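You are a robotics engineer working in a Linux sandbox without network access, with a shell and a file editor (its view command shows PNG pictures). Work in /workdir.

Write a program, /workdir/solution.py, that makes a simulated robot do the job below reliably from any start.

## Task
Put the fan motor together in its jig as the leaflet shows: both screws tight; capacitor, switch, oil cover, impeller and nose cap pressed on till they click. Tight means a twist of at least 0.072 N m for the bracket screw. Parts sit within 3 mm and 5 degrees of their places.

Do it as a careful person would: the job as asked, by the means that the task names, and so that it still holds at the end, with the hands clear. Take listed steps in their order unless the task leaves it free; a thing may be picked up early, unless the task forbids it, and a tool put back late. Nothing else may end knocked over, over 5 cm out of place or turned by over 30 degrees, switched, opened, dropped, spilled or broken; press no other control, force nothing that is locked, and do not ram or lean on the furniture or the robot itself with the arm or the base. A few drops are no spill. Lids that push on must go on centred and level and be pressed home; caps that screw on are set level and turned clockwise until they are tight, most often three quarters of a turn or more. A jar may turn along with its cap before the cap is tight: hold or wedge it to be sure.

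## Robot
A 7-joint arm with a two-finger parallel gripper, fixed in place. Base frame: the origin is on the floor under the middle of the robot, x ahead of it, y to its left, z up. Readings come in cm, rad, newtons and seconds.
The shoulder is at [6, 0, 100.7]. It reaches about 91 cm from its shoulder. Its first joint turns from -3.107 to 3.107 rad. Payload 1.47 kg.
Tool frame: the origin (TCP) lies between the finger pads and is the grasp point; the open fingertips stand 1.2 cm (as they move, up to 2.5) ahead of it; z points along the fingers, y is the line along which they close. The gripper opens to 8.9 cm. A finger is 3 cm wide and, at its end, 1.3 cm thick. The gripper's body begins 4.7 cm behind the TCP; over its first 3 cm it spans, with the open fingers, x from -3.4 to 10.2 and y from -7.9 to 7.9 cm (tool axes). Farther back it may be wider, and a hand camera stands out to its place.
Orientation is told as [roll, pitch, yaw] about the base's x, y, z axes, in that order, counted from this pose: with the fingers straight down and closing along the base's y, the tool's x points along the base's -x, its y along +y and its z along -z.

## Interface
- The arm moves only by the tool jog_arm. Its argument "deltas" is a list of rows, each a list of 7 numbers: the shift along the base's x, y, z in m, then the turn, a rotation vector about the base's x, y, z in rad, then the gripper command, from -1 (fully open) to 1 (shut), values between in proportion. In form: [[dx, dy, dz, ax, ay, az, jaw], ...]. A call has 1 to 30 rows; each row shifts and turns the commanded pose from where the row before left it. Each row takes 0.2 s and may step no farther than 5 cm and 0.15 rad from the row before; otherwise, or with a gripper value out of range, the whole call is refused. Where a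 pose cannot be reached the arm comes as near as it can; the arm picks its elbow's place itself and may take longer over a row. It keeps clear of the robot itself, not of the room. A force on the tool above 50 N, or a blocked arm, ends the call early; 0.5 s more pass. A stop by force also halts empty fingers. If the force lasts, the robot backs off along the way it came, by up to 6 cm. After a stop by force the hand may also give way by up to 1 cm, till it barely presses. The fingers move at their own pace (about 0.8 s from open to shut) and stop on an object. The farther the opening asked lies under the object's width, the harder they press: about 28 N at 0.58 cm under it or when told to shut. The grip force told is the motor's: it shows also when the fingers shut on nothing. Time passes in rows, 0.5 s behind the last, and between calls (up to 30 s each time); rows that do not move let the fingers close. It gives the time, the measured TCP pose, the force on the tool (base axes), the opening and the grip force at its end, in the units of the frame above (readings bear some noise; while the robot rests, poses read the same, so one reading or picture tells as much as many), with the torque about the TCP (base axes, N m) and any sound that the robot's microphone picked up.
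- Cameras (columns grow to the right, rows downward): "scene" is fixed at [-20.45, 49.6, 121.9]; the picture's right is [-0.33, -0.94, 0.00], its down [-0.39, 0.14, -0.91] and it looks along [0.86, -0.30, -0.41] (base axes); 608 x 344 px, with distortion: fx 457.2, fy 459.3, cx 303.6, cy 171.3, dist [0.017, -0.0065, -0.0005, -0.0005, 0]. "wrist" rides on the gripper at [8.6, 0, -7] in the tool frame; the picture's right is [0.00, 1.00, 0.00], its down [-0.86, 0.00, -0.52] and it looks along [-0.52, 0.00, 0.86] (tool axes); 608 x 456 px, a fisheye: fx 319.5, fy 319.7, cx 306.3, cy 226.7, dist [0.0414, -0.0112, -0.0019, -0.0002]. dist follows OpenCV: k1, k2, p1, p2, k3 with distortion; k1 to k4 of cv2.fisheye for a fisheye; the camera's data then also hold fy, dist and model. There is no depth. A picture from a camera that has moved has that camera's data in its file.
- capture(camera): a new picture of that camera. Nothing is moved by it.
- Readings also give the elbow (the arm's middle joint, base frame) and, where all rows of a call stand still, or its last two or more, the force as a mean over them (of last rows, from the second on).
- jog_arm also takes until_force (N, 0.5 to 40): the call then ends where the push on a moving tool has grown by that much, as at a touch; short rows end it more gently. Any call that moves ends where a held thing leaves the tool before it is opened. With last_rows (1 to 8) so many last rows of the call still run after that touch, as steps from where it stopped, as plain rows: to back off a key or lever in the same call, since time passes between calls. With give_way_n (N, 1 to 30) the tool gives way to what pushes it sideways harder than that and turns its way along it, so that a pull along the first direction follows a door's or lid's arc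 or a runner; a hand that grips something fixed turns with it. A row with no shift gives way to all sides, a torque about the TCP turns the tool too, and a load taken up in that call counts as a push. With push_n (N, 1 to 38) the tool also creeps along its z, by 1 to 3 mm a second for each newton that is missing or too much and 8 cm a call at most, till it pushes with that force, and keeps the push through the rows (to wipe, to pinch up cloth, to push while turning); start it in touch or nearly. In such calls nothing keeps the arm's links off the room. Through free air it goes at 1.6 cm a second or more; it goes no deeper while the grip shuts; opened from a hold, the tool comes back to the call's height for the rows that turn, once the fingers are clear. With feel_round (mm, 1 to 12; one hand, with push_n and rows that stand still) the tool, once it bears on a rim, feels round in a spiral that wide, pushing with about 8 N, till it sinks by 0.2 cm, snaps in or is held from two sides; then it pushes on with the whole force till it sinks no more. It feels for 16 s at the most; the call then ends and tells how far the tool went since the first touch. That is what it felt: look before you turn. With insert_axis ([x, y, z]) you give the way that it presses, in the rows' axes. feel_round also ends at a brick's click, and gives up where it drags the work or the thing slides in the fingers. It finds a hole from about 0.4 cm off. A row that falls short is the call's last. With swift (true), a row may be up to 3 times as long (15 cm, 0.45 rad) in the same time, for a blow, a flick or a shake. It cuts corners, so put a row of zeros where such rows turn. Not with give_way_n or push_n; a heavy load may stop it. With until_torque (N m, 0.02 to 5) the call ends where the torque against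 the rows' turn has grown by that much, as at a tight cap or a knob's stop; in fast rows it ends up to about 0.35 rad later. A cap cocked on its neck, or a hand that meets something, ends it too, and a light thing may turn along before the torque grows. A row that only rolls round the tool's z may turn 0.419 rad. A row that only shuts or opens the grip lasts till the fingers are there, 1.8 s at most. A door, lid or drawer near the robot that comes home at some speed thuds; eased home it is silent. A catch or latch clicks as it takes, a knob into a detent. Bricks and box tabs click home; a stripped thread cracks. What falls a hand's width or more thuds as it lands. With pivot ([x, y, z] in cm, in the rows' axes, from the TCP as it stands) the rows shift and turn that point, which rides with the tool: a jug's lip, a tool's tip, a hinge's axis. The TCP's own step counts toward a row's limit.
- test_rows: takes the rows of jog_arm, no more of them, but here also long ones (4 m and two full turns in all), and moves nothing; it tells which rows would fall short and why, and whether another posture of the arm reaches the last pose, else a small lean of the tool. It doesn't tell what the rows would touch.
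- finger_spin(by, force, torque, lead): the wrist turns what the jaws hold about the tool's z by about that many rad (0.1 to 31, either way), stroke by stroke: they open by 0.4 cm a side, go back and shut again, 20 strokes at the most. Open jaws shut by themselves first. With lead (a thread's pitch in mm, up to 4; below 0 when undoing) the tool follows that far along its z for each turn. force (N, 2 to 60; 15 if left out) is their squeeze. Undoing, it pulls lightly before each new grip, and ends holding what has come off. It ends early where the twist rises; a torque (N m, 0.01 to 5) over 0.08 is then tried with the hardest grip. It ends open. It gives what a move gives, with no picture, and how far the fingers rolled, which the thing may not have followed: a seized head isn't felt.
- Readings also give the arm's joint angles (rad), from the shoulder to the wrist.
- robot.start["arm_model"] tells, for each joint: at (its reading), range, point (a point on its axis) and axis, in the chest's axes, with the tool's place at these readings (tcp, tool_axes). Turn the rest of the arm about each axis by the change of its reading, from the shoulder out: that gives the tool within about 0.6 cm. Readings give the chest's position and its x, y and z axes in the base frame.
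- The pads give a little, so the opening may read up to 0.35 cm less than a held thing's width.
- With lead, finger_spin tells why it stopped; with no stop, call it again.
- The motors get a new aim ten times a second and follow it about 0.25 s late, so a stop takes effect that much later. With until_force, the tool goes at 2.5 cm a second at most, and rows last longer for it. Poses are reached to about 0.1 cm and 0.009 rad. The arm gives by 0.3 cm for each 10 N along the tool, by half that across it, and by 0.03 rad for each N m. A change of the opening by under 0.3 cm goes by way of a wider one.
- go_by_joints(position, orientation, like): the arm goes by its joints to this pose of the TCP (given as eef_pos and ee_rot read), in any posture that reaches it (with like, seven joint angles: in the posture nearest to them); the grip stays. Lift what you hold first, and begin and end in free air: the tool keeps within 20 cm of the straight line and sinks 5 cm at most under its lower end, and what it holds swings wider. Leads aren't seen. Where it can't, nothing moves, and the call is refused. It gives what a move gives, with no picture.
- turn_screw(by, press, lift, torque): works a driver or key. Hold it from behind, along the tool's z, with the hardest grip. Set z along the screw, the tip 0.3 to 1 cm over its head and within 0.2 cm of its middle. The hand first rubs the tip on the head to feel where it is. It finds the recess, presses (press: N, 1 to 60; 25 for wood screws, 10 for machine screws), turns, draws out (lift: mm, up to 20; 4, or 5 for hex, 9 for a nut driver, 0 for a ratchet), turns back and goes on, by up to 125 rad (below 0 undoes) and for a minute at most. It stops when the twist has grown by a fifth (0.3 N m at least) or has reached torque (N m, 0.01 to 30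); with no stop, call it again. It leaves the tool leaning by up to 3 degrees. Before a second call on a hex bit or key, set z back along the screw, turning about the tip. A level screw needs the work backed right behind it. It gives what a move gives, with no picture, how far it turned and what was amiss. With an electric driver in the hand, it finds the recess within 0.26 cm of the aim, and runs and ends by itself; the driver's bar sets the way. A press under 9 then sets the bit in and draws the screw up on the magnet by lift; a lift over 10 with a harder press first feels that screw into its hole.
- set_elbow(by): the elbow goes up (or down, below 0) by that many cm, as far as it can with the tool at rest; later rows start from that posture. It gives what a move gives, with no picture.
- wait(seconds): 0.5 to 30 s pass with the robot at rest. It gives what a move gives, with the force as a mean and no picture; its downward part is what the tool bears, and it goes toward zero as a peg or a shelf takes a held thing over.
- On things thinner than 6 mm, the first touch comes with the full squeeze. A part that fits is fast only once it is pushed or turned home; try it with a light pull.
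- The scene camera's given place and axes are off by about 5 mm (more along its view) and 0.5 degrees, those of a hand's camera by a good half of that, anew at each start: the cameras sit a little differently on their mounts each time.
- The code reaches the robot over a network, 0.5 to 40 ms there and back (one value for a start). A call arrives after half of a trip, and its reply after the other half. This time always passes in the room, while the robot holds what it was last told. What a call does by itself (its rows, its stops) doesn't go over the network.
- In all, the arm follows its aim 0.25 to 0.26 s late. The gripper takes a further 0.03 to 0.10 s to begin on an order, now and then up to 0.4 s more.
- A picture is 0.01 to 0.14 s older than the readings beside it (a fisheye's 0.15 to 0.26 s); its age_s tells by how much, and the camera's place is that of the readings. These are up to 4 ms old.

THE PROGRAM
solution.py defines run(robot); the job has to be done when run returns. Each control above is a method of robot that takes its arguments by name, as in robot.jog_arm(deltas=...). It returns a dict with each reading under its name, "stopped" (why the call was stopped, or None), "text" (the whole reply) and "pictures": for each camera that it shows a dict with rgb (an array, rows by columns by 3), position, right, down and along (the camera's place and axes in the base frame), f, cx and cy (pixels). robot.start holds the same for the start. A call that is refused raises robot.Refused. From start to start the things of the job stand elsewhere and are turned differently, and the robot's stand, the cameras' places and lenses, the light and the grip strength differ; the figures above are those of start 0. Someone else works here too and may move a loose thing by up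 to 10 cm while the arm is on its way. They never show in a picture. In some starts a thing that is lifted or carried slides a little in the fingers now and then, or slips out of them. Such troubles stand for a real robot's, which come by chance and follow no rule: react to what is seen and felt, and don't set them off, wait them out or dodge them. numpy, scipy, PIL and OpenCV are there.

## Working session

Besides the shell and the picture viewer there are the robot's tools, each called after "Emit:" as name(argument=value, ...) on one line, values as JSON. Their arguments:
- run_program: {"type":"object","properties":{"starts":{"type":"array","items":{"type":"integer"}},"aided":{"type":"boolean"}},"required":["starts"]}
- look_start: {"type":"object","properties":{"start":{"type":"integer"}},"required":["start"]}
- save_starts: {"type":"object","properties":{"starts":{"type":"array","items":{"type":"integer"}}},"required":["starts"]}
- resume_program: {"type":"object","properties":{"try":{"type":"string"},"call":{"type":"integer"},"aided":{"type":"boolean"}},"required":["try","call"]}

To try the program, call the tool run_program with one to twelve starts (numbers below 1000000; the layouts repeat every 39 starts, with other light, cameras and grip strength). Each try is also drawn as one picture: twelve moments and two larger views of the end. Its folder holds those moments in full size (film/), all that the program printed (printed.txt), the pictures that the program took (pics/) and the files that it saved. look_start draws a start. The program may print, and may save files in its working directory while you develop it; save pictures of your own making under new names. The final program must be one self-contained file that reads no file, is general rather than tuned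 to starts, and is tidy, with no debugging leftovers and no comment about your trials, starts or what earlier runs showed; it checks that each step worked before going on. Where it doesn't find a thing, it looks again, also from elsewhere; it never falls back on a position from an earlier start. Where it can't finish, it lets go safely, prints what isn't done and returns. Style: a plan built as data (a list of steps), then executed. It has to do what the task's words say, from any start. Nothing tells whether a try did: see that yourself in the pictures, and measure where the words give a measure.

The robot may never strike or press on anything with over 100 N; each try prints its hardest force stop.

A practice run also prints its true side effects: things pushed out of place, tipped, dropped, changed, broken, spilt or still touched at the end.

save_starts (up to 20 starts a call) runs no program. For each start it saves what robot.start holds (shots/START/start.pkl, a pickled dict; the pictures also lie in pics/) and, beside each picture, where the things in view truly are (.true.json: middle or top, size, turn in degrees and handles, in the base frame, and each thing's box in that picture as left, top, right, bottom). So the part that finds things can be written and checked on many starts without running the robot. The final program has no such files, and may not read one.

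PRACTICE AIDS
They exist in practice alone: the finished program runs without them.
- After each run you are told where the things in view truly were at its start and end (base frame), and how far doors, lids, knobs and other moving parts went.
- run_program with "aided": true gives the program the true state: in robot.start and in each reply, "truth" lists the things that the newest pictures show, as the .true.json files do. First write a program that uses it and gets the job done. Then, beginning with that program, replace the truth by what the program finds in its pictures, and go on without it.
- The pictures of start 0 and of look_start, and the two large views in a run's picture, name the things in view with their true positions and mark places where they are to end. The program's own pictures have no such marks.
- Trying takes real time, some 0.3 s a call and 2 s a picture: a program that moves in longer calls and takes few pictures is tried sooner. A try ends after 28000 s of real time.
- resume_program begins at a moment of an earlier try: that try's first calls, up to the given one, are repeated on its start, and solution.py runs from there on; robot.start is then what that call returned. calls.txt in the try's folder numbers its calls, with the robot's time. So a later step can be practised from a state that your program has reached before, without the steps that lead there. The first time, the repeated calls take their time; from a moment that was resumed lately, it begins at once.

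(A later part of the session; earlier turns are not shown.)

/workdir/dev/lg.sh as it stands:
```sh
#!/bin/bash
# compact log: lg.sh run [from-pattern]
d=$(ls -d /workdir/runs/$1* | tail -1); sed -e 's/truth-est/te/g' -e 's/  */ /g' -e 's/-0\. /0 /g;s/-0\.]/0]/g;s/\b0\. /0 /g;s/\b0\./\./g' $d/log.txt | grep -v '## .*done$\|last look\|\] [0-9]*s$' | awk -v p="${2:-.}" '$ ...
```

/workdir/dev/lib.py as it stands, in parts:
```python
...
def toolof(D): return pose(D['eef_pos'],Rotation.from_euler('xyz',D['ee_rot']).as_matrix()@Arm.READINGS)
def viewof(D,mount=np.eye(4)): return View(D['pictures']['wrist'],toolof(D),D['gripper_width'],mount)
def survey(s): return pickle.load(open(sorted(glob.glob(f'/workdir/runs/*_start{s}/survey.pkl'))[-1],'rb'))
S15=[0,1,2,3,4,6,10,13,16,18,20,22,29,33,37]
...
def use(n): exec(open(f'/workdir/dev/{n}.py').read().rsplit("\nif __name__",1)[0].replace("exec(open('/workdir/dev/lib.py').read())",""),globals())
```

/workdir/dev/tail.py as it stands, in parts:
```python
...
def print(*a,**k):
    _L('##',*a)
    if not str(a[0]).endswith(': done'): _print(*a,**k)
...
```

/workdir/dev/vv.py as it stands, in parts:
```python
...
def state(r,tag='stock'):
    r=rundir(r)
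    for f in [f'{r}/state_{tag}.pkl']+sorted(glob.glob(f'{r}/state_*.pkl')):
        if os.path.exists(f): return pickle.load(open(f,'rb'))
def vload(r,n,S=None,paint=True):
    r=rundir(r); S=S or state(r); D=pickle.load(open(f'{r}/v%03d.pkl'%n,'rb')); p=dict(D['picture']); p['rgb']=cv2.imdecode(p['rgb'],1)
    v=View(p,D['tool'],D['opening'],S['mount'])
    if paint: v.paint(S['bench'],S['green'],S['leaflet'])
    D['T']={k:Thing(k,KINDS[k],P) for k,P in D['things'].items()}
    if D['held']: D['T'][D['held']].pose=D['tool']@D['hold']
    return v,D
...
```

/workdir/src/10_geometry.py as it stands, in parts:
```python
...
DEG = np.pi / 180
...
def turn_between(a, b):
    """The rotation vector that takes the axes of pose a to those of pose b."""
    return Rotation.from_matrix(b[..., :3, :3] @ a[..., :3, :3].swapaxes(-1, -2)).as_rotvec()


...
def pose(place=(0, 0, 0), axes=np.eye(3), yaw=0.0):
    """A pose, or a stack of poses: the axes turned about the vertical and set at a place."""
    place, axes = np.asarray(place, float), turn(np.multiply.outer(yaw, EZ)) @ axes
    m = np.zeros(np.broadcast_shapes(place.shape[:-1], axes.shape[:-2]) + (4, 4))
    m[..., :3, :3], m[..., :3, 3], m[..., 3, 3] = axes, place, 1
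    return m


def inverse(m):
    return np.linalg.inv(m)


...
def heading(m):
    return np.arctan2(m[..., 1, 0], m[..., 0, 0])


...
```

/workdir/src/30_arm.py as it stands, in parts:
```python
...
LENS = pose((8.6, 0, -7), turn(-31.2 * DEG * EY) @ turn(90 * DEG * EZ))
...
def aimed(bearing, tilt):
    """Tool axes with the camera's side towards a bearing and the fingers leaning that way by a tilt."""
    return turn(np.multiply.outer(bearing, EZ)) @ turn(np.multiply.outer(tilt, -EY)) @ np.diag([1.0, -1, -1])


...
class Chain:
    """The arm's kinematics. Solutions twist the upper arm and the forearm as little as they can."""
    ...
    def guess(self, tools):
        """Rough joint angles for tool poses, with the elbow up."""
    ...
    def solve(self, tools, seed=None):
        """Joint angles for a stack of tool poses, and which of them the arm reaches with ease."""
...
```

```bash
cd /workdir && for r in 035_start3 035_start7 035_start18; do echo == $r; W=230 dev/lg.sh $r | head -48; done
```

```text
== 035_start3
 [48] examine second screw v15 True .30 [29.11 4.8 1.31] tilt 5.9 te [0 .08 -.03] tilt 0
 [54] examine foot bracket v17 True .51 [-26.4 -3.12 1.02] tilt .0 te [-.04 .09 0 ] tilt 0
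 [54] pick foot bracket cost .8 w 1.18 tilts [0, 0] gaps .6 .0 .6 to [ 0 0 1.2]
 [65] hold v19 w 1.20 True steady .79 slid .80 swung .51 moved [-.02 0 0 ] [0 0 .2] tilt .1 te [-.09 .01 -.01] tilt 0
 [69] hold v20 w 1.20 True steady .65 slid .61 swung .42 moved [-.07 -.03 0 ] [0 0 .4] tilt .3 te [ .15 .03 -.04] tilt 0
 [71] lower 1 touches [-.05 -.04 0 ] F[ 0 0 -1] -> .00
 [80] inspect v22 foot bracket .1 score .49 [-.02 -.04 .1 ] tilt .2 te [ .13 .07 -.09] tilt 0 foot [-.02 -.04]
 [86] examine switch v24 True .36 [16.04 -1.72 .87] tilt 91.2 te [ .06 .01 -.17] tilt 90
 [86] pick switch cost 4.3 w 2.00 tilts [46, -45] gaps .3 1.5 .35 to [-.05 4.56 1.8 ]
 [99] hold v26 w 2.01 True steady .65 slid .57 swung .68 moved [.05 .01 .06] [ .1 0 -.1] tilt 91.2 te [-.02 0 -.03] tilt 90
 [99] ## switch: a pose is out of reach
 [100] ## switch: there is no free way to a pose
 [105] ## Stopped: there is no free way to a pose. Not done: switch, capacitor, plain bush, stator, rotor, spacer, top bracket, first screw, second screw, flanged bush, oil cover, impeller, nose cap.
== 035_start7
 [45] examine second screw v15 True .37 [ 11.53 -10.85 1.27] tilt .0 te [ .11 -.02 .01] tilt 0
 [51] examine foot bracket v17 True .42 [-22.92 -1.94 1.18] tilt .2 te [ .07 -.18 -.15] tilt 0
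 [51] pick foot bracket cost 1.1 w 1.18 tilts [-23, -23] gaps .6 .0 .6 to [0 0 1.2]
 [63] hold v19 w 1.20 True steady .66 slid .68 swung .44 moved [ .01 .01 0 ] [0 0 0] tilt .2 te [-.03 -.12 -.18] tilt 0
 [64] REFUSED go_by_joints it found no way there; nothing moved [ 1.33 -.02 -.07 2.67 .36 .1 2.7 ] [20.8 41.13 83.23] {'position': array([31.96, 30.79, 85.83]), 'orientation': array([ 0 , -.39, -2.36]), 'like': array([.85, .22, 0 
 [69] hold v20 w 1.20 True steady .58 slid .58 swung .42 moved [ .02 -.05 -.01] [-.1 0 -.3] tilt .2 te [ .06 .08 -.16] tilt 0
 [206] lower 34 touches [-.02 .01 .78] F[0 0 0] | [-.04 -.05 .8 ] F[ 0 -1 1] | [.04 .08 .79] F[-1 0 0] | [.11 .1 .67] F[ 0 -3 0] | [ .02 -.14 .77] F[0 1 0] | [.41 .1 .81] F[-1 -1 0] -> 1.05
 [206] ## foot bracket: the foot bracket does not go in
 [212] hold v21 w 1.20 True steady .21 slid .37 swung .42 moved [ .31 -.02 .59] [-.3 0 -.8] tilt .2 te [ .12 .26 -.06] tilt 2
 [223] examine foot bracket v23 True .34 [-16.21 -7.22 1.19] tilt .0 te [ .06 -.01 -.16] tilt 0
 [223] pick foot bracket cost .7 w 1.18 tilts [0, 0] gaps .6 .0 .6 to [0 0 1.2]
 [234] hold v25 w 1.20 True steady .59 slid .71 swung .45 moved [ .04 -.04 0 ] [ 0 0 -.4] tilt .3 te [ .04 .09 -.23] tilt 0
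 [238] hold v26 w 1.20 True steady .67 slid .75 swung .46 moved [ .02 -.03 0 ] [0 0 -.1] tilt .1 te [ .11 .04 -.16] tilt 0
 [263] lower 7 touches [ .05 -.01 .76] F[-1 0 -2] | [ 0 -.12 .73] F[ 0 0 -1] | [.02 .09 .74] F[ 0 0 -1] | [-.02 .12 .76] F[ 0 0 -1] | [-.13 -.08 .82] F[ 1 0 -2] | [ .11 -.01 .17] F[ 0 0 -1] -> .17
 [272] inspect v28 foot bracket .15 score .44 [.05 .04 .15] tilt .1 te [ .23 .06 -.15] tilt 0 foot [.05 .04]
 [278] examine switch v30 True .33 [23.26 -4.79 .94] tilt 91.2 te [ .04 -.02 -.25] tilt 90
 [278] pick switch cost 1.5 w 2.00 tilts [46, -45] gaps .6 .0 .6 to [.09 4.64 1.8 ]
 [289] hold v32 w 2.02 True steady .71 slid .68 swung .76 moved [0 -.01 0 ] [ 0 0 0] tilt 91.2 te [ .1 -.07 -.19] tilt 90
 [293] hold v33 w 2.02 True steady .36 slid .57 swung .65 moved [ .18 -.02 .18] [ .1 0 .1] tilt .2 te [-.28 -.24 -.08] tilt 1
 [299] push 9 .91 -> sank .02
   (+4 pushes)
 [320] push 20 .74 -> sank .54
 [320] lower 10 touches [.03 .02 .71] F[-1 1 1] | [.04 .01 .69] F[-1 0 0] | [-.07 .01 .7 ] F[0 1 1] | [.21 .05 .56] F[ 0 -1 1] | [0 .02 .55] F[0 0 1] | [-.06 .05 .34] F[ 0 1 -1] -> -.20
 [320] ## switch: the switch does not go in
 [321] ## switch: there is no free way to a pose
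 [326] ## Stopped: there is no free way to a pose. Not done: switch, capacitor, plain bush, stator, rotor, spacer, top bracket, first screw, second screw, flanged bush, oil cover, impeller, nose cap.
== 035_start18
 [44] examine foot bracket v15 True .48 [-17.6 -4.29 1.02] tilt .0 te [ .05 -.05 0 ] tilt 0
 [44] pick foot bracket cost .8 w 1.18 tilts [0, 0] gaps .6 .0 .6 to [0 0 1.2]
 [54] hold v17 w 1.21 True steady .69 slid .68 swung .42 moved [-.03 .02 0 ] [0 0 .1] tilt .4 te [ .16 -.08 -.06] tilt 0
 [59] hold v18 w 1.21 True steady .75 slid .73 swung .44 moved [ .05 -.01 0 ] [ 0 0 -.4] tilt .1 te [ .11 .11 -.02] tilt 0
 [67] lower 2 touches [-.05 .01 .59] F[1 1 0] | [-.01 .01 .03] F[0 0 0] -> .03
 [76] inspect v20 foot bracket .09 score .37 [-.02 -.02 .09] tilt .5 te [ .11 .06 -.08] tilt 0 foot [-.02 -.02]
 [82] examine switch v22 True .38 [ 7.38 -7.43 1.73] tilt 10.2 te [ .01 .03 -.01] tilt 11
 [82] pick switch cost .6 w 2.00 tilts [-3, 8] gaps .6 .0 .6 to [.01 4.58 1.8 ]
 [93] hold v24 w 2.03 True steady .67 slid .66 swung .74 moved [-.02 0 0 ] [ 0 0 .] tilt 10.2 te [ .01 0 -.01] tilt 11
 [98] hold v25 w 2.03 True steady .73 slid .75 swung .76 moved [.02 .01 0 ] [0 0 .] tilt .2 te [-.01 .07 .01] tilt 1
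 [104] push 9 .71 -> sank .19
 [105] ['heard: snap']
 [105] push 20 .72 -> sank .37
 [105] lower 2 touches [ .01 -.03 .51] F[0 0 1] | [.03 0 .32] F[0 0 1] -> -.05
 [114] inspect v27 switch .0 score .30 [.1 .03 0 ] tilt 1.7 te [-.06 -.01 -.09] tilt 0 foot [-.01 .06]
 [120] examine capacitor v29 True .48 [17.07 -1.65 .71] tilt 90.0 te [ .04 0 -.01] tilt 90
 [120] pick capacitor cost 2.2 w 3.36 tilts [-30, 60] gaps .6 .0 .6 to [-.02 -4.44 1.8 ]
 [131] hold v31 w 3.38 False steady .37 slid .40 swung .72 moved [ .48 0 -.2 ] [ 0 26. .1] tilt 64.0 te [.24 .58 .23] tilt 90
 [132] REFUSED go_by_joints it found no way there; nothing moved [ .32 .26 -.09 2.22 .96 .55 1.38] [55.66 16.76 83.42] {'position': array([40.45, 26.42, 83.29]), 'orientation': array([ .01, .59, -2.35]), 'like': array([ .43, .04, 
 [133] REFUSED go_by_joints it found no way there; nothing moved [ .44 .15 -.09 2.5 .21 .13 .82] [51.89 15.47 82.08] {'position': array([40.45, 26.42, 83.29]), 'orientation': array([ .01, .59, -2.35]), 'like': array([ .43, .04, .0
 [138] hold v32 w 3.38 True steady .60 slid .68 swung .66 moved [ .05 -.01 .04] [ .1 0 -.1] tilt .2 te [-.35 -.37 -.46] tilt 26
 [141] push 9 .88 -> sank .01
   (+27 pushes)
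 [277] lower 56 touches [ .05 -.04 .68] F[1 0 1] | [.05 0 .68] F[-1 0 2] | [ .03 -.1 .65] F[-1 -1 2] | [-.09 -.15 .66] F[ 0 -1 2] | [.21 .05 .67] F[1 0 0] | [.21 .08 .68] F[-1 0 1] -> .95
 [277] ## capacitor: the capacitor does not go in
 [279] REFUSED go_by_joints it found no way there; nothing moved [ .19 -.03 .27 2.33 -2.55 -.33 2.31] [40.23 26.16 89.5 ] {'position': array([35.25, 41.85, 82.56]), 'orientation': array([ 0 , -.98, -1.3 ]), 'like': array([ 1.25, .
 [279] REFUSED go_by_joints it found no way there; nothing moved [ .19 -.03 .27 2.33 -2.55 -.33 2.31] [40.23 26.16 89.5 ] {'position': array([61.31, 42.1 , 95.62]), 'orientation': array([ 1.02, .4 , -1.86]), 'like': array([ .72, .
 [279] REFUSED go_by_joints it found no way there; nothing moved [ .19 -.03 .27 2.33 -2.55 -.33 2.31] [40.23 26.16 89.5 ] {'position': array([55.01, 38.87, 95.74]), 'orientation': array([ .67, .8 , -1.88]), 'like': array([ .46, .2
 [286] ## capacitor: the hand met something on its way down
 [306] ## Stopped: the hand met something on its way down. Not done: capacitor, plain bush, stator, rotor, spacer, top bracket, first screw, second screw, flanged bush, oil cover, impeller, nose cap.
```

```bash
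cd /workdir && cat > tmp/q.py <<'E'
exec(open('/workdir/dev/lib.py').read())
for s in S15:
    B,st,out=survey(s)
    M=np.array([inverse(toolof(D))@viewof(D).told for D in out]); r=turn_between(LENS,M)/DEG
    print(s,M[:,:3,3].mean(0).round(2),M[:,:3,3].std(0).round(2),r.mean(0).round(2),r.std(0).round(3),np.round(st['chest position'],1))
print(st['arm_model']['range'])
E
python tmp/q.py
```

```text
0 [ 8.62 -0.02 -7.11] [0.02 0.03 0.01] [0.02 0.1  0.04] [0.03  0.019 0.036] [  0.    0.  100.7]
1 [ 8.69  0.04 -7.08] [0.04 0.03 0.02] [-0.03  0.02  0.05] [0.029 0.039 0.032] [ -0.    0.  100.7]
2 [ 8.64  0.05 -7.13] [0.04 0.03 0.01] [-0.01  0.02  0.01] [0.031 0.033 0.027] [ -0.    0.  100.7]
3 [ 8.64 -0.04 -7.08] [0.02 0.02 0.02] [ 0.02  0.05 -0.01] [0.037 0.029 0.018] [  0.    0.  100.7]
4 [ 8.71 -0.04 -7.11] [0.04 0.04 0.02] [0.   0.04 0.03] [0.03  0.037 0.037] [  0.   -0.  100.7]
6 [ 8.62  0.03 -7.12] [0.03 0.03 0.02] [0.03 0.03 0.04] [0.038 0.048 0.028] [ -0.    0.  100.7]
10 [ 8.7  -0.04 -7.11] [0.05 0.04 0.03] [ 0.02  0.04 -0.07] [0.038 0.026 0.041] [ -0.    0.  100.7]
13 [ 8.62 -0.03 -7.1 ] [0.03 0.02 0.02] [-0.01  0.06 -0.01] [0.04  0.039 0.031] [ -0.   -0.  100.7]
16 [ 8.7  -0.05 -7.11] [0.03 0.05 0.03] [-0.06  0.06 -0.  ] [0.034 0.045 0.033] [  0.    0.  100.7]
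18 [ 8.66 -0.05 -7.09] [0.02 0.02 0.02] [-0.03  0.07 -0.11] [0.032 0.047 0.047] [  0.    0.  100.7]
20 [ 8.71 -0.04 -7.09] [0.03 0.03 0.02] [ 0.04  0.08 -0.05] [0.037 0.046 0.027] [ -0.    0.  100.7]
22 [ 8.71  0.01 -7.08] [0.04 0.02 0.02] [ 0.01  0.07 -0.  ] [0.032 0.015 0.023] [ -0.   -0.  100.7]
29 [ 8.64 -0.05 -7.11] [0.03 0.04 0.01] [ 0.03 -0.01 -0.06] [0.036 0.039 0.029] [  0.    0.  100.7]
33 [ 8.64 -0.04 -7.09] [0.02 0.03 0.03] [ 0.    0.12 -0.01] [0.034 0.027 0.031] [ -0.    0.  100.7]
37 [ 8.66 -0.05 -7.11] [0.03 0.02 0.02] [-0.05  0.1  -0.01] [0.03  0.04  0.023] [ -0.   -0.  100.7]
[[-3.05433, 3.05433], [-2.02458, 2.05949], [-3.05433, 3.05433], [-0.05236, 3.15905], [-3.05433, 3.05433], [-1.65806, 3.10669], [-3.05433, 3.05433]]
```

```bash
cd /workdir && cat > tmp/q.py <<'E'
exec(open('/workdir/dev/lib.py').read()); use('vv')
for r in ('035_start3','035_start7','035_start5','035_start18'):
    S=state(r); ch=Chain(S['start']); B=S['bench']; print(r,B[:3,3],heading(B)/DEG,np.arctan2(B[1,3],B[0,3]-6)/DEG)
    for b,t in ((90,-45),(-90,-45),(90,45),(-90,45),(90,60),(90,-30),(-90,-30),(90,23),(90,30)):
        T=np.array([B@pose((0,4.6,z),aimed(b*DEG,t*DEG)) for z in (4,6,9,14)])
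        j,e=ch.solve(T); print(' ',b,t,e,j[0].round(2),j[2].round(2))
E
python tmp/q.py | head -24
```

```text
035_start3 [38.119 31.143 74.   ] -45.007307176244296 44.11611050395491
  90 -45 [ True  True  True  True] [ 0.78  1.03 -0.    1.06 -0.01  1.83 -0.01] [ 0.78  0.96 -0.    1.04 -0.01  1.92 -0.01]
  -90 -45 [False False False False] [ 0.76  0.48  0.    2.64 -0.03 -0.77  3.14] [ 0.76  0.27  0.    2.69 -0.03 -0.61 -3.13]
  90 45 [ True  True  True  True] [ 0.76  0.48  0.    2.64 -0.03 -0.77 -0.  ] [ 0.75  0.27  0.    2.69 -0.03 -0.61  0.01]
  -90 45 [False False False False] [ 0.78  1.03 -0.    1.06 -0.01  1.83  3.13] [ 0.78  0.96 -0.    1.04 -0.01  1.92  3.13]
  90 60 [ True  True  True  True] [ 0.76  0.74  0.    2.61 -0.02 -1.25 -0.01] [ 0.76  0.52  0.    2.7  -0.03 -1.13 -0.  ]
  90 -30 [ True  True  True  True] [ 0.77  0.74 -0.    1.51 -0.01  1.41 -0.01] [ 0.77  0.66 -0.    1.49 -0.01  1.51 -0.01]
  -90 -30 [False False False False] [ 0.75  0.32  0.01  2.56 -0.04 -0.27 -3.13] [ 0.7   0.15  0.06  2.58 -0.03 -0.11 -3.13]
  90 23 [ True  True  True  True] [ 0.74  0.3   0.02  2.49  0.   -0.05 -0.02] [ 0.77  0.14  0.01  2.49  0.03  0.1  -0.04]
  90 30 [ True  True  True  True] [ 0.75  0.32  0.01  2.56 -0.04 -0.27  0.01] [ 0.7   0.15  0.06  2.58 -0.03 -0.11  0.01]
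035_start7 [34.505 27.652 74.   ] -45.00471420806268 44.129542352230935
  90 -45 [ True  True  True  True] [ 0.78  0.82 -0.    1.44 -0.01  1.66 -0.01] [ 0.78  0.74 -0.    1.42 -0.01  1.76 -0.01]
  -90 -45 [False False False False] [ 0.76  0.44  0.    2.8  -0.02 -0.89  3.14] [ 0.76  0.19  0.    2.86 -0.03 -0.69 -3.14]
  90 45 [ True  True  True  True] [ 0.76  0.44  0.    2.8  -0.02 -0.89 -0.  ] [ 0.76  0.19  0.    2.86 -0.03 -0.69  0.  ]
  -90 45 [False False False False] [ 0.78  0.83 -0.    1.44 -0.01  1.66  3.13] [ 0.78  0.74 -0.    1.42 -0.01  1.76  3.13]
  90 60 [ True  True  True  True] [ 0.76  0.75  0.    2.75 -0.02 -1.4  -0.01] [ 0.76  0.5   0.    2.85 -0.03 -1.26 -0.01]
  90 -30 [ True  True  True  True] [ 0.78  0.59 -0.    1.78 -0.01  1.3  -0.01] [ 0.78  0.5  -0.    1.76 -0.01  1.41 -0.01]
  -90 -30 [False False False False] [ 0.75  0.23  0.01  2.74 -0.04 -0.35 -3.13] [ 0.71  0.03  0.02  2.75 -0.17 -0.16 -3.02]
  90 23 [ True  True  True  True] [ 0.73  0.19  0.03  2.67 -0.04 -0.12  0.01] [ 0.78  0.01  0.    2.67  0.05  0.06 -0.05]
  90 30 [ True  True  True  True] [ 0.75  0.23  0.01  2.74 -0.04 -0.35  0.01] [ 0.71  0.03  0.02  2.75 -0.17 -0.16  0.12]
035_start5 [48.753 27.514 74.   ] -45.03043111400483 32.76388214825134
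  90 -45 [False False False False] [ 0.66  1.18 -0.05  0.79 -0.07  1.92 -0.16] [ 0.65  1.52 -0.04  0.03 -0.1   2.36 -0.2 ]
  -90 -45 [False False False  True] [ 0.4   0.57  0.05  2.41 -0.39 -0.62 -3.08] [ 0.36  0.4   0.06  2.44 -0.52 -0.5  -2.97]
  90 45 [ True  True  True  True] [ 0.4   0.57  0.05  2.41 -0.39 -0.62  0.06] [ 0.36  0.4   0.06  2.44 -0.52 -0.5   0.18]
```

```bash
cd /workdir && cat > tmp/q.py <<'E'
exec(open('/workdir/dev/lib.py').read()); use('vv')
r='035_start3'; S=state(r); ch=Chain(S['start']); B=S['bench']
v,D=vload(r,26,paint=False); H=D['hold']; print(inverse(B)@D['tool']); print(ch.solve(D['tool'][None]))
for yaw in (0,np.pi):
    P=B@pose((-.05,4.56,1.8+2.25),yaw=yaw); T=P@inverse(H); print(inverse(B)@T, ch.solve(T[None]),ch.guess(T[None]))
E
python tmp/q.py
```

```text
[[ 0.693 -0.003  0.721 15.446]
 [ 0.013 -1.    -0.017 -3.209]
 [ 0.721  0.021 -0.693  6.35 ]
 [ 0.     0.     0.     1.   ]]
(array([[ 0.768,  0.281, -0.046,  2.335, -1.138,  0.901,  2.418]]), array([ True]))
[[-0.002  1.    -0.001 -0.047]
 [ 0.707  0.    -0.708  7.499]
 [-0.708 -0.002 -0.707  6.344]
 [ 0.     0.     0.     1.   ]] (array([[ 0.776,  1.216, -0.001,  0.656, -0.006,  2.055, -0.012]]), array([False])) [[ 0.776  0.746  0.     1.593 -0.005  1.202 -0.009]]
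[[ 0.002 -1.     0.001 -0.053]
 [-0.707 -0.     0.708  1.621]
 [-0.708 -0.002 -0.707  6.344]
 [ 0.     0.     0.     1.   ]] (array([[ 0.759,  0.348,  0.002,  2.769, -0.024, -0.761,  3.139]]), array([False])) [[ 0.764  0.359 -0.     2.495 -0.015 -0.922  3.14 ]]
```

```bash
cd /workdir && grep -E '\] [0-9]+s$|stock' runs/035_start5/log.txt | tr '\n' ' '; echo; W=200 dev/lg.sh 035_start5 "pick capacitor" | cut -c1-200; head -3 runs/035_start5/calls.txt | cut -c1-200; nproc
```

```text
  [50] stock [] [25.1  0.   2. ] 178s   [89] 234s   [249] 402s   [349] 577s   [383] 628s   [420] 693s   [457] 737s   [492] 785s   [527] 834s   [754] 1272s   [972] 1654s   [1024] 1738s   [1061] 1803s   [1095] 1860s   [1156] 1973s 
 [285] pick capacitor cost 1.6 w 3.36 tilts [34, 38] gaps .6 .0 .6 to [-11.37 -6.46 .71]
 [296] hold v45 w 3.40 True steady .76 slid .75 swung .71 moved [ .01 -.01 .01] [ .1 0 -.1] tilt 94.0 te [ .03 .08 -.2 ] tilt 90
 [301] hold v46 w 3.40 True steady .63 slid .81 swung .79 moved [-.61 -.01 .77] [ .1 0 -.1] tilt 89.8 te [-.07 .07 .78] tilt 86
 [313] examine capacitor v48 True .43 [-12.97 -7.44 .71] tilt 90.0 te [-.01 .04 -.01] tilt 90
 [313] pick capacitor cost 1.7 w 3.36 tilts [-38, 52] gaps .6 .0 .6 to [ .09 -4.38 1.8 ]
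 [326] hold v50 w 3.41 True steady .53 slid .55 swung .65 moved [-.01 -.01 0 ] [0 0 -.1] tilt 90.0 te [-.08 .02 -.04] tilt 90
 [327] REFUSED go_by_joints it found no way there; nothing moved [ 1.06 .05 .05 2.5 -1.05 .76 -.92] [32.87 31.79 83.21] {'position': array([43.97, 22.61, 90.36]), 'orientation': array([ .01, .92, -2.3
 [328] REFUSED go_by_joints it found no way there; nothing moved [ .82 .03 -.17 2.68 -.88 .03 -.36] [36.28 29.77 81.47] {'position': array([43.97, 22.61, 90.36]), 'orientation': array([ .01, .92, -2.3
 [333] hold v51 w 3.41 True steady .64 slid .68 swung .75 moved [0 .01 0 ] [0 0 .] tilt .1 te [-.01 .05 0 ] tilt 0
 [339] ['heard: snap']
 [339] push 9 .73 -> sank .39
 [339] lower 2 touches [-.01 .02 .53] F[0 0 0] | [-.07 .03 .15] F[-1 0 -2] -> .15
 [349] inspect v53 capacitor .16 score .20 [-.06 -.04 .16] tilt 1.1 te [ .1 .07 -.04] tilt 1 foot [.06 .05]
 [355] examine plain bush v55 True .56 [14.31 -7.29 .92] tilt 2.1 te [0 .06 -.12] tilt 0
 [355] pick plain bush cost 1.4 w 1.74 tilts [2, 0] gaps .6 .0 .6 to [.06 .05 1.6 ]
 [365] hold v57 w 1.76 True steady .62 slid .61 swung .62 moved [0 .04 0 ] [0 0 .] tilt 2.1 te [ .06 .03 -.15] tilt 0
 [369] hold v58 w 1.76 True steady .63 slid .65 swung .67 moved [.02 .01 0 ] [0 0 0] tilt .3 te [ .05 .06 -.12] tilt 2
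 [374] lower 1 touches [-.04 .03 .13] F[ 0 -1 1] -> .13
 [383] inspect v60 plain bush .16 score .47 [.02 .02 .16] tilt 2.2 te [ .03 .09 -.15] tilt 0 foot [.1 .07]
 [389] examine stator v62 True .24 [-28.36 .63 1.77] tilt .0 te [.14 .08 .02] tilt 0
 [389] pick stator cost 1.7 w 5.58 tilts [15, 15] gaps .6 .0 .35 to [.1 .07 2.55]
 [399] hold v64 w 5.61 True steady .61 slid .59 swung .47 moved [0 .01 0 ] [ 0 0 -.1] tilt .1 te [ 0 .08 -.07] tilt 0
 [404] hold v65 w 5.61 True steady .53 slid .52 swung .51 moved [.01 .04 0 ] [ 0 0 -.1] tilt .2 te [.14 0 .03] tilt 0
 [411] lower 2 touches [ .02 -.02 2.51] F[ 0 0 -3] | [-.02 .04 0 ] F[-1 0 -2] -> .00
 [420] inspect v67 stator .06 score .19 [ .05 -.03 .06] tilt .9 te [ .1 .16 -.08] tilt 0 foot [.13 .06]
 [426] examine rotor v69 True .39 [-17.03 -1.28 3.83] tilt .0 te [-.01 .04 0 ] tilt 0
 [426] pick rotor cost .7 w .98 tilts [0, 0] gaps .6 .0 .6 to [.14 .09 1.65]
 [438] hold v71 w 1.02 True steady .47 slid .47 swung .57 moved [-.02 .03 0 ] [0 0 0] tilt .0 te [0 .07 -.05] tilt 0
 [442] hold v72 w 1.02 True steady .55 slid .55 swung .50 moved [-.01 .04 0 ] [0 0 0] tilt .1 te [ .07 .05 -.02] tilt 0
 [448] lower 1 touches [-.09 -.07 .02] F[-1 -1 0] -> .02
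 [457] inspect v74 rotor .03 score .34 [-.02 -.1 .03] tilt .3 te [.02 .07 .02] tilt 0 foot [.13 .1 ]
 [463] examine spacer v76 True .55 [18.57 -6.47 .69] tilt 3.1 te [ 0 .09 -.19] tilt 0
 [463] pick spacer cost 1.2 w 1.60 tilts [-3, 0] gaps .6 .0 .35 to [.12 .02 6.2 ]
 [473] hold v78 w 1.60 True steady .54 slid .56 swung .68 moved [-.01 0 0 ] [0 0 0] tilt 3.1 te [ .04 0 -.19] tilt 0
 [477] hold v79 w 1.60 True steady .70 slid .59 swung .72 moved [0 .03 0 ] [0 0 .] tilt .2 te [ .09 .04 -.22] tilt 3
 [483] lower 0 touches -> -.04
 [492] inspect v81 spacer .17 score .54 [.03 .04 .17] tilt 1.6 te [ .02 .06 -.08] tilt 0 foot [.13 .08]
 [498] examine top bracket v83 True .57 [-18.76 11.41 .92] tilt .3 te [ .03 .05 -.17] tilt 0
 [498] pick top bracket cost .5 w 3.00 tilts [0, 0] gaps .6 .0 .6 to [.13 .08 6.3 ]
 [508] hold v85 w 3.03 True steady .67 slid .68 swung .46 moved [-.04 .01 0 ] [ 0 0 0] tilt .3
 [512] hold v86 w 3.03 True steady .60 slid .60 swung .51 moved [.01 .07 0 ] [0 0 .1] tilt .2 te [ .08 .06 -.11] tilt 0
 [519] lower 1 touches [-.01 .01 .07] F[-1 0 0] -> .07
 [527] inspect v88 top bracket .08 score .46 [-.01 -.01 .08] tilt .2 te [ .11 .13 -.15] tilt 0 foot [.13 .07]
 [533] examine first screw v90 True .34 [18.42 -1.21 1.27] tilt .0 te [-.01 -.02 0 ] tilt 0
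 [533] pick first screw cost 1.4 w .88 tilts [0, 0] gaps .6 .0 .6 to [-3.87 .07 6.5 ]
 [544] hold v92 w .89 True steady .49 slid .39 swung .65 moved [-.01 .03 0 ] [0 0 .] tilt .0 te [-.05 .02 .02] tilt 2
 [548] hold v93 w .89 True steady .60 slid .49 swung .72 moved [-.01 .02 0 ] [0 0 .] tilt .1 te [ .06 .09 -.02] tilt 2
 [551] lower 1 touches [-.03 -.02 -.03] F[0 0 0] -> -.03
 [560] inspect v95 first screw -.12 score .24 [ .03 -.03 -.12] tilt .4 te [-.02 .09 .12] tilt 0 foot [.1 .05]
 [640] tighten True 13 0 0 0 0 0 0 0 *0 0 *0 *0 0
 [647] inspect v97 first screw -.24 score .21 [ .01 .01 -.24] tilt .7 te [ .05 .19 -.05] tilt 0 foot [ .08 -.04]
 [653] inspect v99 first screw -.61 score .22 [0 .04 -.61] tilt .1 te [-.02 .18 .32] tilt 0 foot [ .09 -.04]
 [747] tighten True 16 1 0 0 0 0 0 0 0 1 *0 *0 0
 [754] inspect v101 first screw -.69 score .21 [-.03 .01 -.69] tilt .3 te [.02 .13 .2 ] tilt 0 foot [ .08 -.06]
 [762] examine second screw v103 True .49 [ 22.83 -10.77 1.27] tilt .0 te [.03 .04 0 ] tilt 0
 [762] pick second screw cost 1.4 w .88 tilts [0, 0] gaps .6 .0 .6 to [ 4.12 -.15 6.5 ]
 [774] hold v105 w .88 True steady .62 slid .46 swung .70 moved [-.01 .01 0 ] [ 0 0 .] tilt .0 te [ .04 .08 -.05] tilt 2
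 [778] hold v106 w .88 True steady .60 slid .46 swung .68 moved [-.01 .03 0 ] [0 0 .] tilt .2 te [ .09 .08 -.02] tilt 2
 [780] lower 1 touches [-.01 .06 -.01] F[-1 1 -1] -> -.01
 [789] inspect v108 second screw -.13 score .27 [-.01 -.01 -.13] tilt 1.0 te [0 .13 .14] tilt 0 foot [ .14 -.13]
 [933] ## second screw: the fingers lost the second screw
 [943] inspect v110 second screw -.56 score .20 [ 0 .02 -.56] tilt .8 te [-.03 .06 .06] tilt 0 foot [ .12 -.08]
 [965] tighten True 28 1 0 -1 -1 0 0 0 0 *0 *1 *0 0
 [972] inspect v112 second screw -.36 score .24 [-.01 0 -.36] tilt .7 te [ .06 .04 -.14] tilt 0 foot [ .06 -.06]
 [978] examine flanged bush v114 True .49 [26.1 1.59 1.08] tilt .8 te [-.02 .13 -.13] tilt 0
 [978] pick flanged bush cost 1.1 w 2.50 tilts [-1, 0] gaps .6 .0 .6 to [ .08 -.05 6.75]
 [989] hold v116 w 2.43 True steady .64 slid .63 swung .65 moved [-.01 .03 0 ] [0 0 .] tilt .8 te [ .05 .03 -.09] tilt 0
 [993] hold v117 w 2.43 True steady .66 slid .65 swung .70 moved [-.01 .01 0 ] [0 0 .] tilt .1 te [ .06 .14 -.07] tilt 1
 [1016] lower 5 touches [.04 .01 .78] F[ 0 -1 0] | [-.02 -.02 .72] F[ 0 -1 -1] | [.04 .03 .76] F[ 0 -2 0] | [.05 .02 .78] F[0 1 0] | [-.02 -.02 .14] F[ 0 -1 0] -> .14
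 [1024] inspect v119 flanged bush .22 score .45 [ .05 -.03 .22] tilt 2.6 te [ .02 .11 -.23] tilt 0 foot [ .09 -.06]
 [1030] examine oil cover v121 True .45 [ 9.42 -8.18 .75] tilt 2.0 te [ .08 .14 -.15] tilt 0
 [1030] pick oil cover cost 1.2 w 3.20 tilts [2, 0] gaps .6 .0 .35 to [ .09 -.12 7.65]
 [1040] hold v123 w 3.14 True steady .62 slid .65 swung .72 moved [0 .01 0 ] [0 0 .] tilt 2.0 te [-.02 .03 -.12] tilt 0
 [1045] hold v124 w 3.14 True steady .59 slid .60 swung .67 moved [-.01 .02 0 ] [0 0 .] tilt .2 te [ .07 .04 -.11] tilt 2
 [1052] push 9 1.05 -> sank .64
 [1053] ['heard: snap']
 [1053] push 20 .61 -> sank .38
 [1053] lower 2 touches [.12 .05 .85] F[-1 -1 -1] | [.1 .05 .21] F[-2 0 2] -> -.17
 [1061] inspect v126 oil cover .04 score .48 [.04 .06 .04] tilt 1.3 te [ .09 .11 -.1 ] tilt 0 foot [ .09 -.03]
 [1067] examine impeller v128 True .56 [-5.49 15.6 .75] tilt .0 te [ 1.41 -.14 .01] tilt 0
 [1067] pick impeller cost .8 w 3.20 tilts [7, 8] gaps .6 .0 .6 to [ .1 -.09 9. ]
 [1077] hold v130 w 3.08 True steady .62 slid .58 swung .67 moved [.04 .02 .01] [0 0 .1] tilt .0
 [1082] hold v131 w 3.08 True steady .61 slid .58 swung .61 moved [.02 .03 0 ] [0 0 .1] tilt .1 te [.12 .11 .03] tilt 0
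 [1087] ['heard: snap']
 [1087] push 9 .28 -> sank .12
 [1087] lower 1 touches [-.01 .06 .08] F[0 0 1] -> -.04
 [1095] inspect v133 impeller .03 score .45 [.02 .12 .03] tilt .4 te [0 .06 -.02] tilt 0 foot [ .13 -.08]
 [1102] examine nose cap v135 True .50 [12.23 -.66 1.01] tilt 1.4 te [ .08 .1 -.25] tilt 0
 [1102] pick nose cap cost .8 w 2.22 tilts [1, 0] gaps .6 .0 .6 to [ .13 -.14 11.2 ]
 [1112] hold v137 w 2.15 True steady .60 slid .56 swung .63 moved [-.02 .04 0 ] [ 0 0 -.2] tilt 1.4 te [ .04 .05 -.16] tilt 0
 [1117] hold v138 w 2.15 True steady .52 slid .64 swung .65 moved [-.05 0 0 ] [ 0 0 0] tilt .2 te [-.02 .08 -.21] tilt 1
 [1123] push 9 .48 -> sank .00
   (+4 pushes)
 [1147] ['heard: snap']
 [1147] push 9 .52 -> sank .14
 [1147] lower 12 touches [.03 .06 .28] F[0 0 1] | [.05 .05 .28] F[0 0 1] | [.01 .07 .31] F[0 0 1] | [.04 .04 .3 ] F[1 0 2] | [ .05 -.06 .32] F[1 1 1] | [ .04 -.01 .18] F[ 0 0 -1] -> .18
 [1156] inspect v140 nose cap .2 score .51 [.07 .03 .2 ] tilt .5 te [-.02 .05 -.17] tilt 0 foot [ .09 -.05]
1 1.1 s wait
2 1.1 s capture
3 3.8 s jog_arm
2
```

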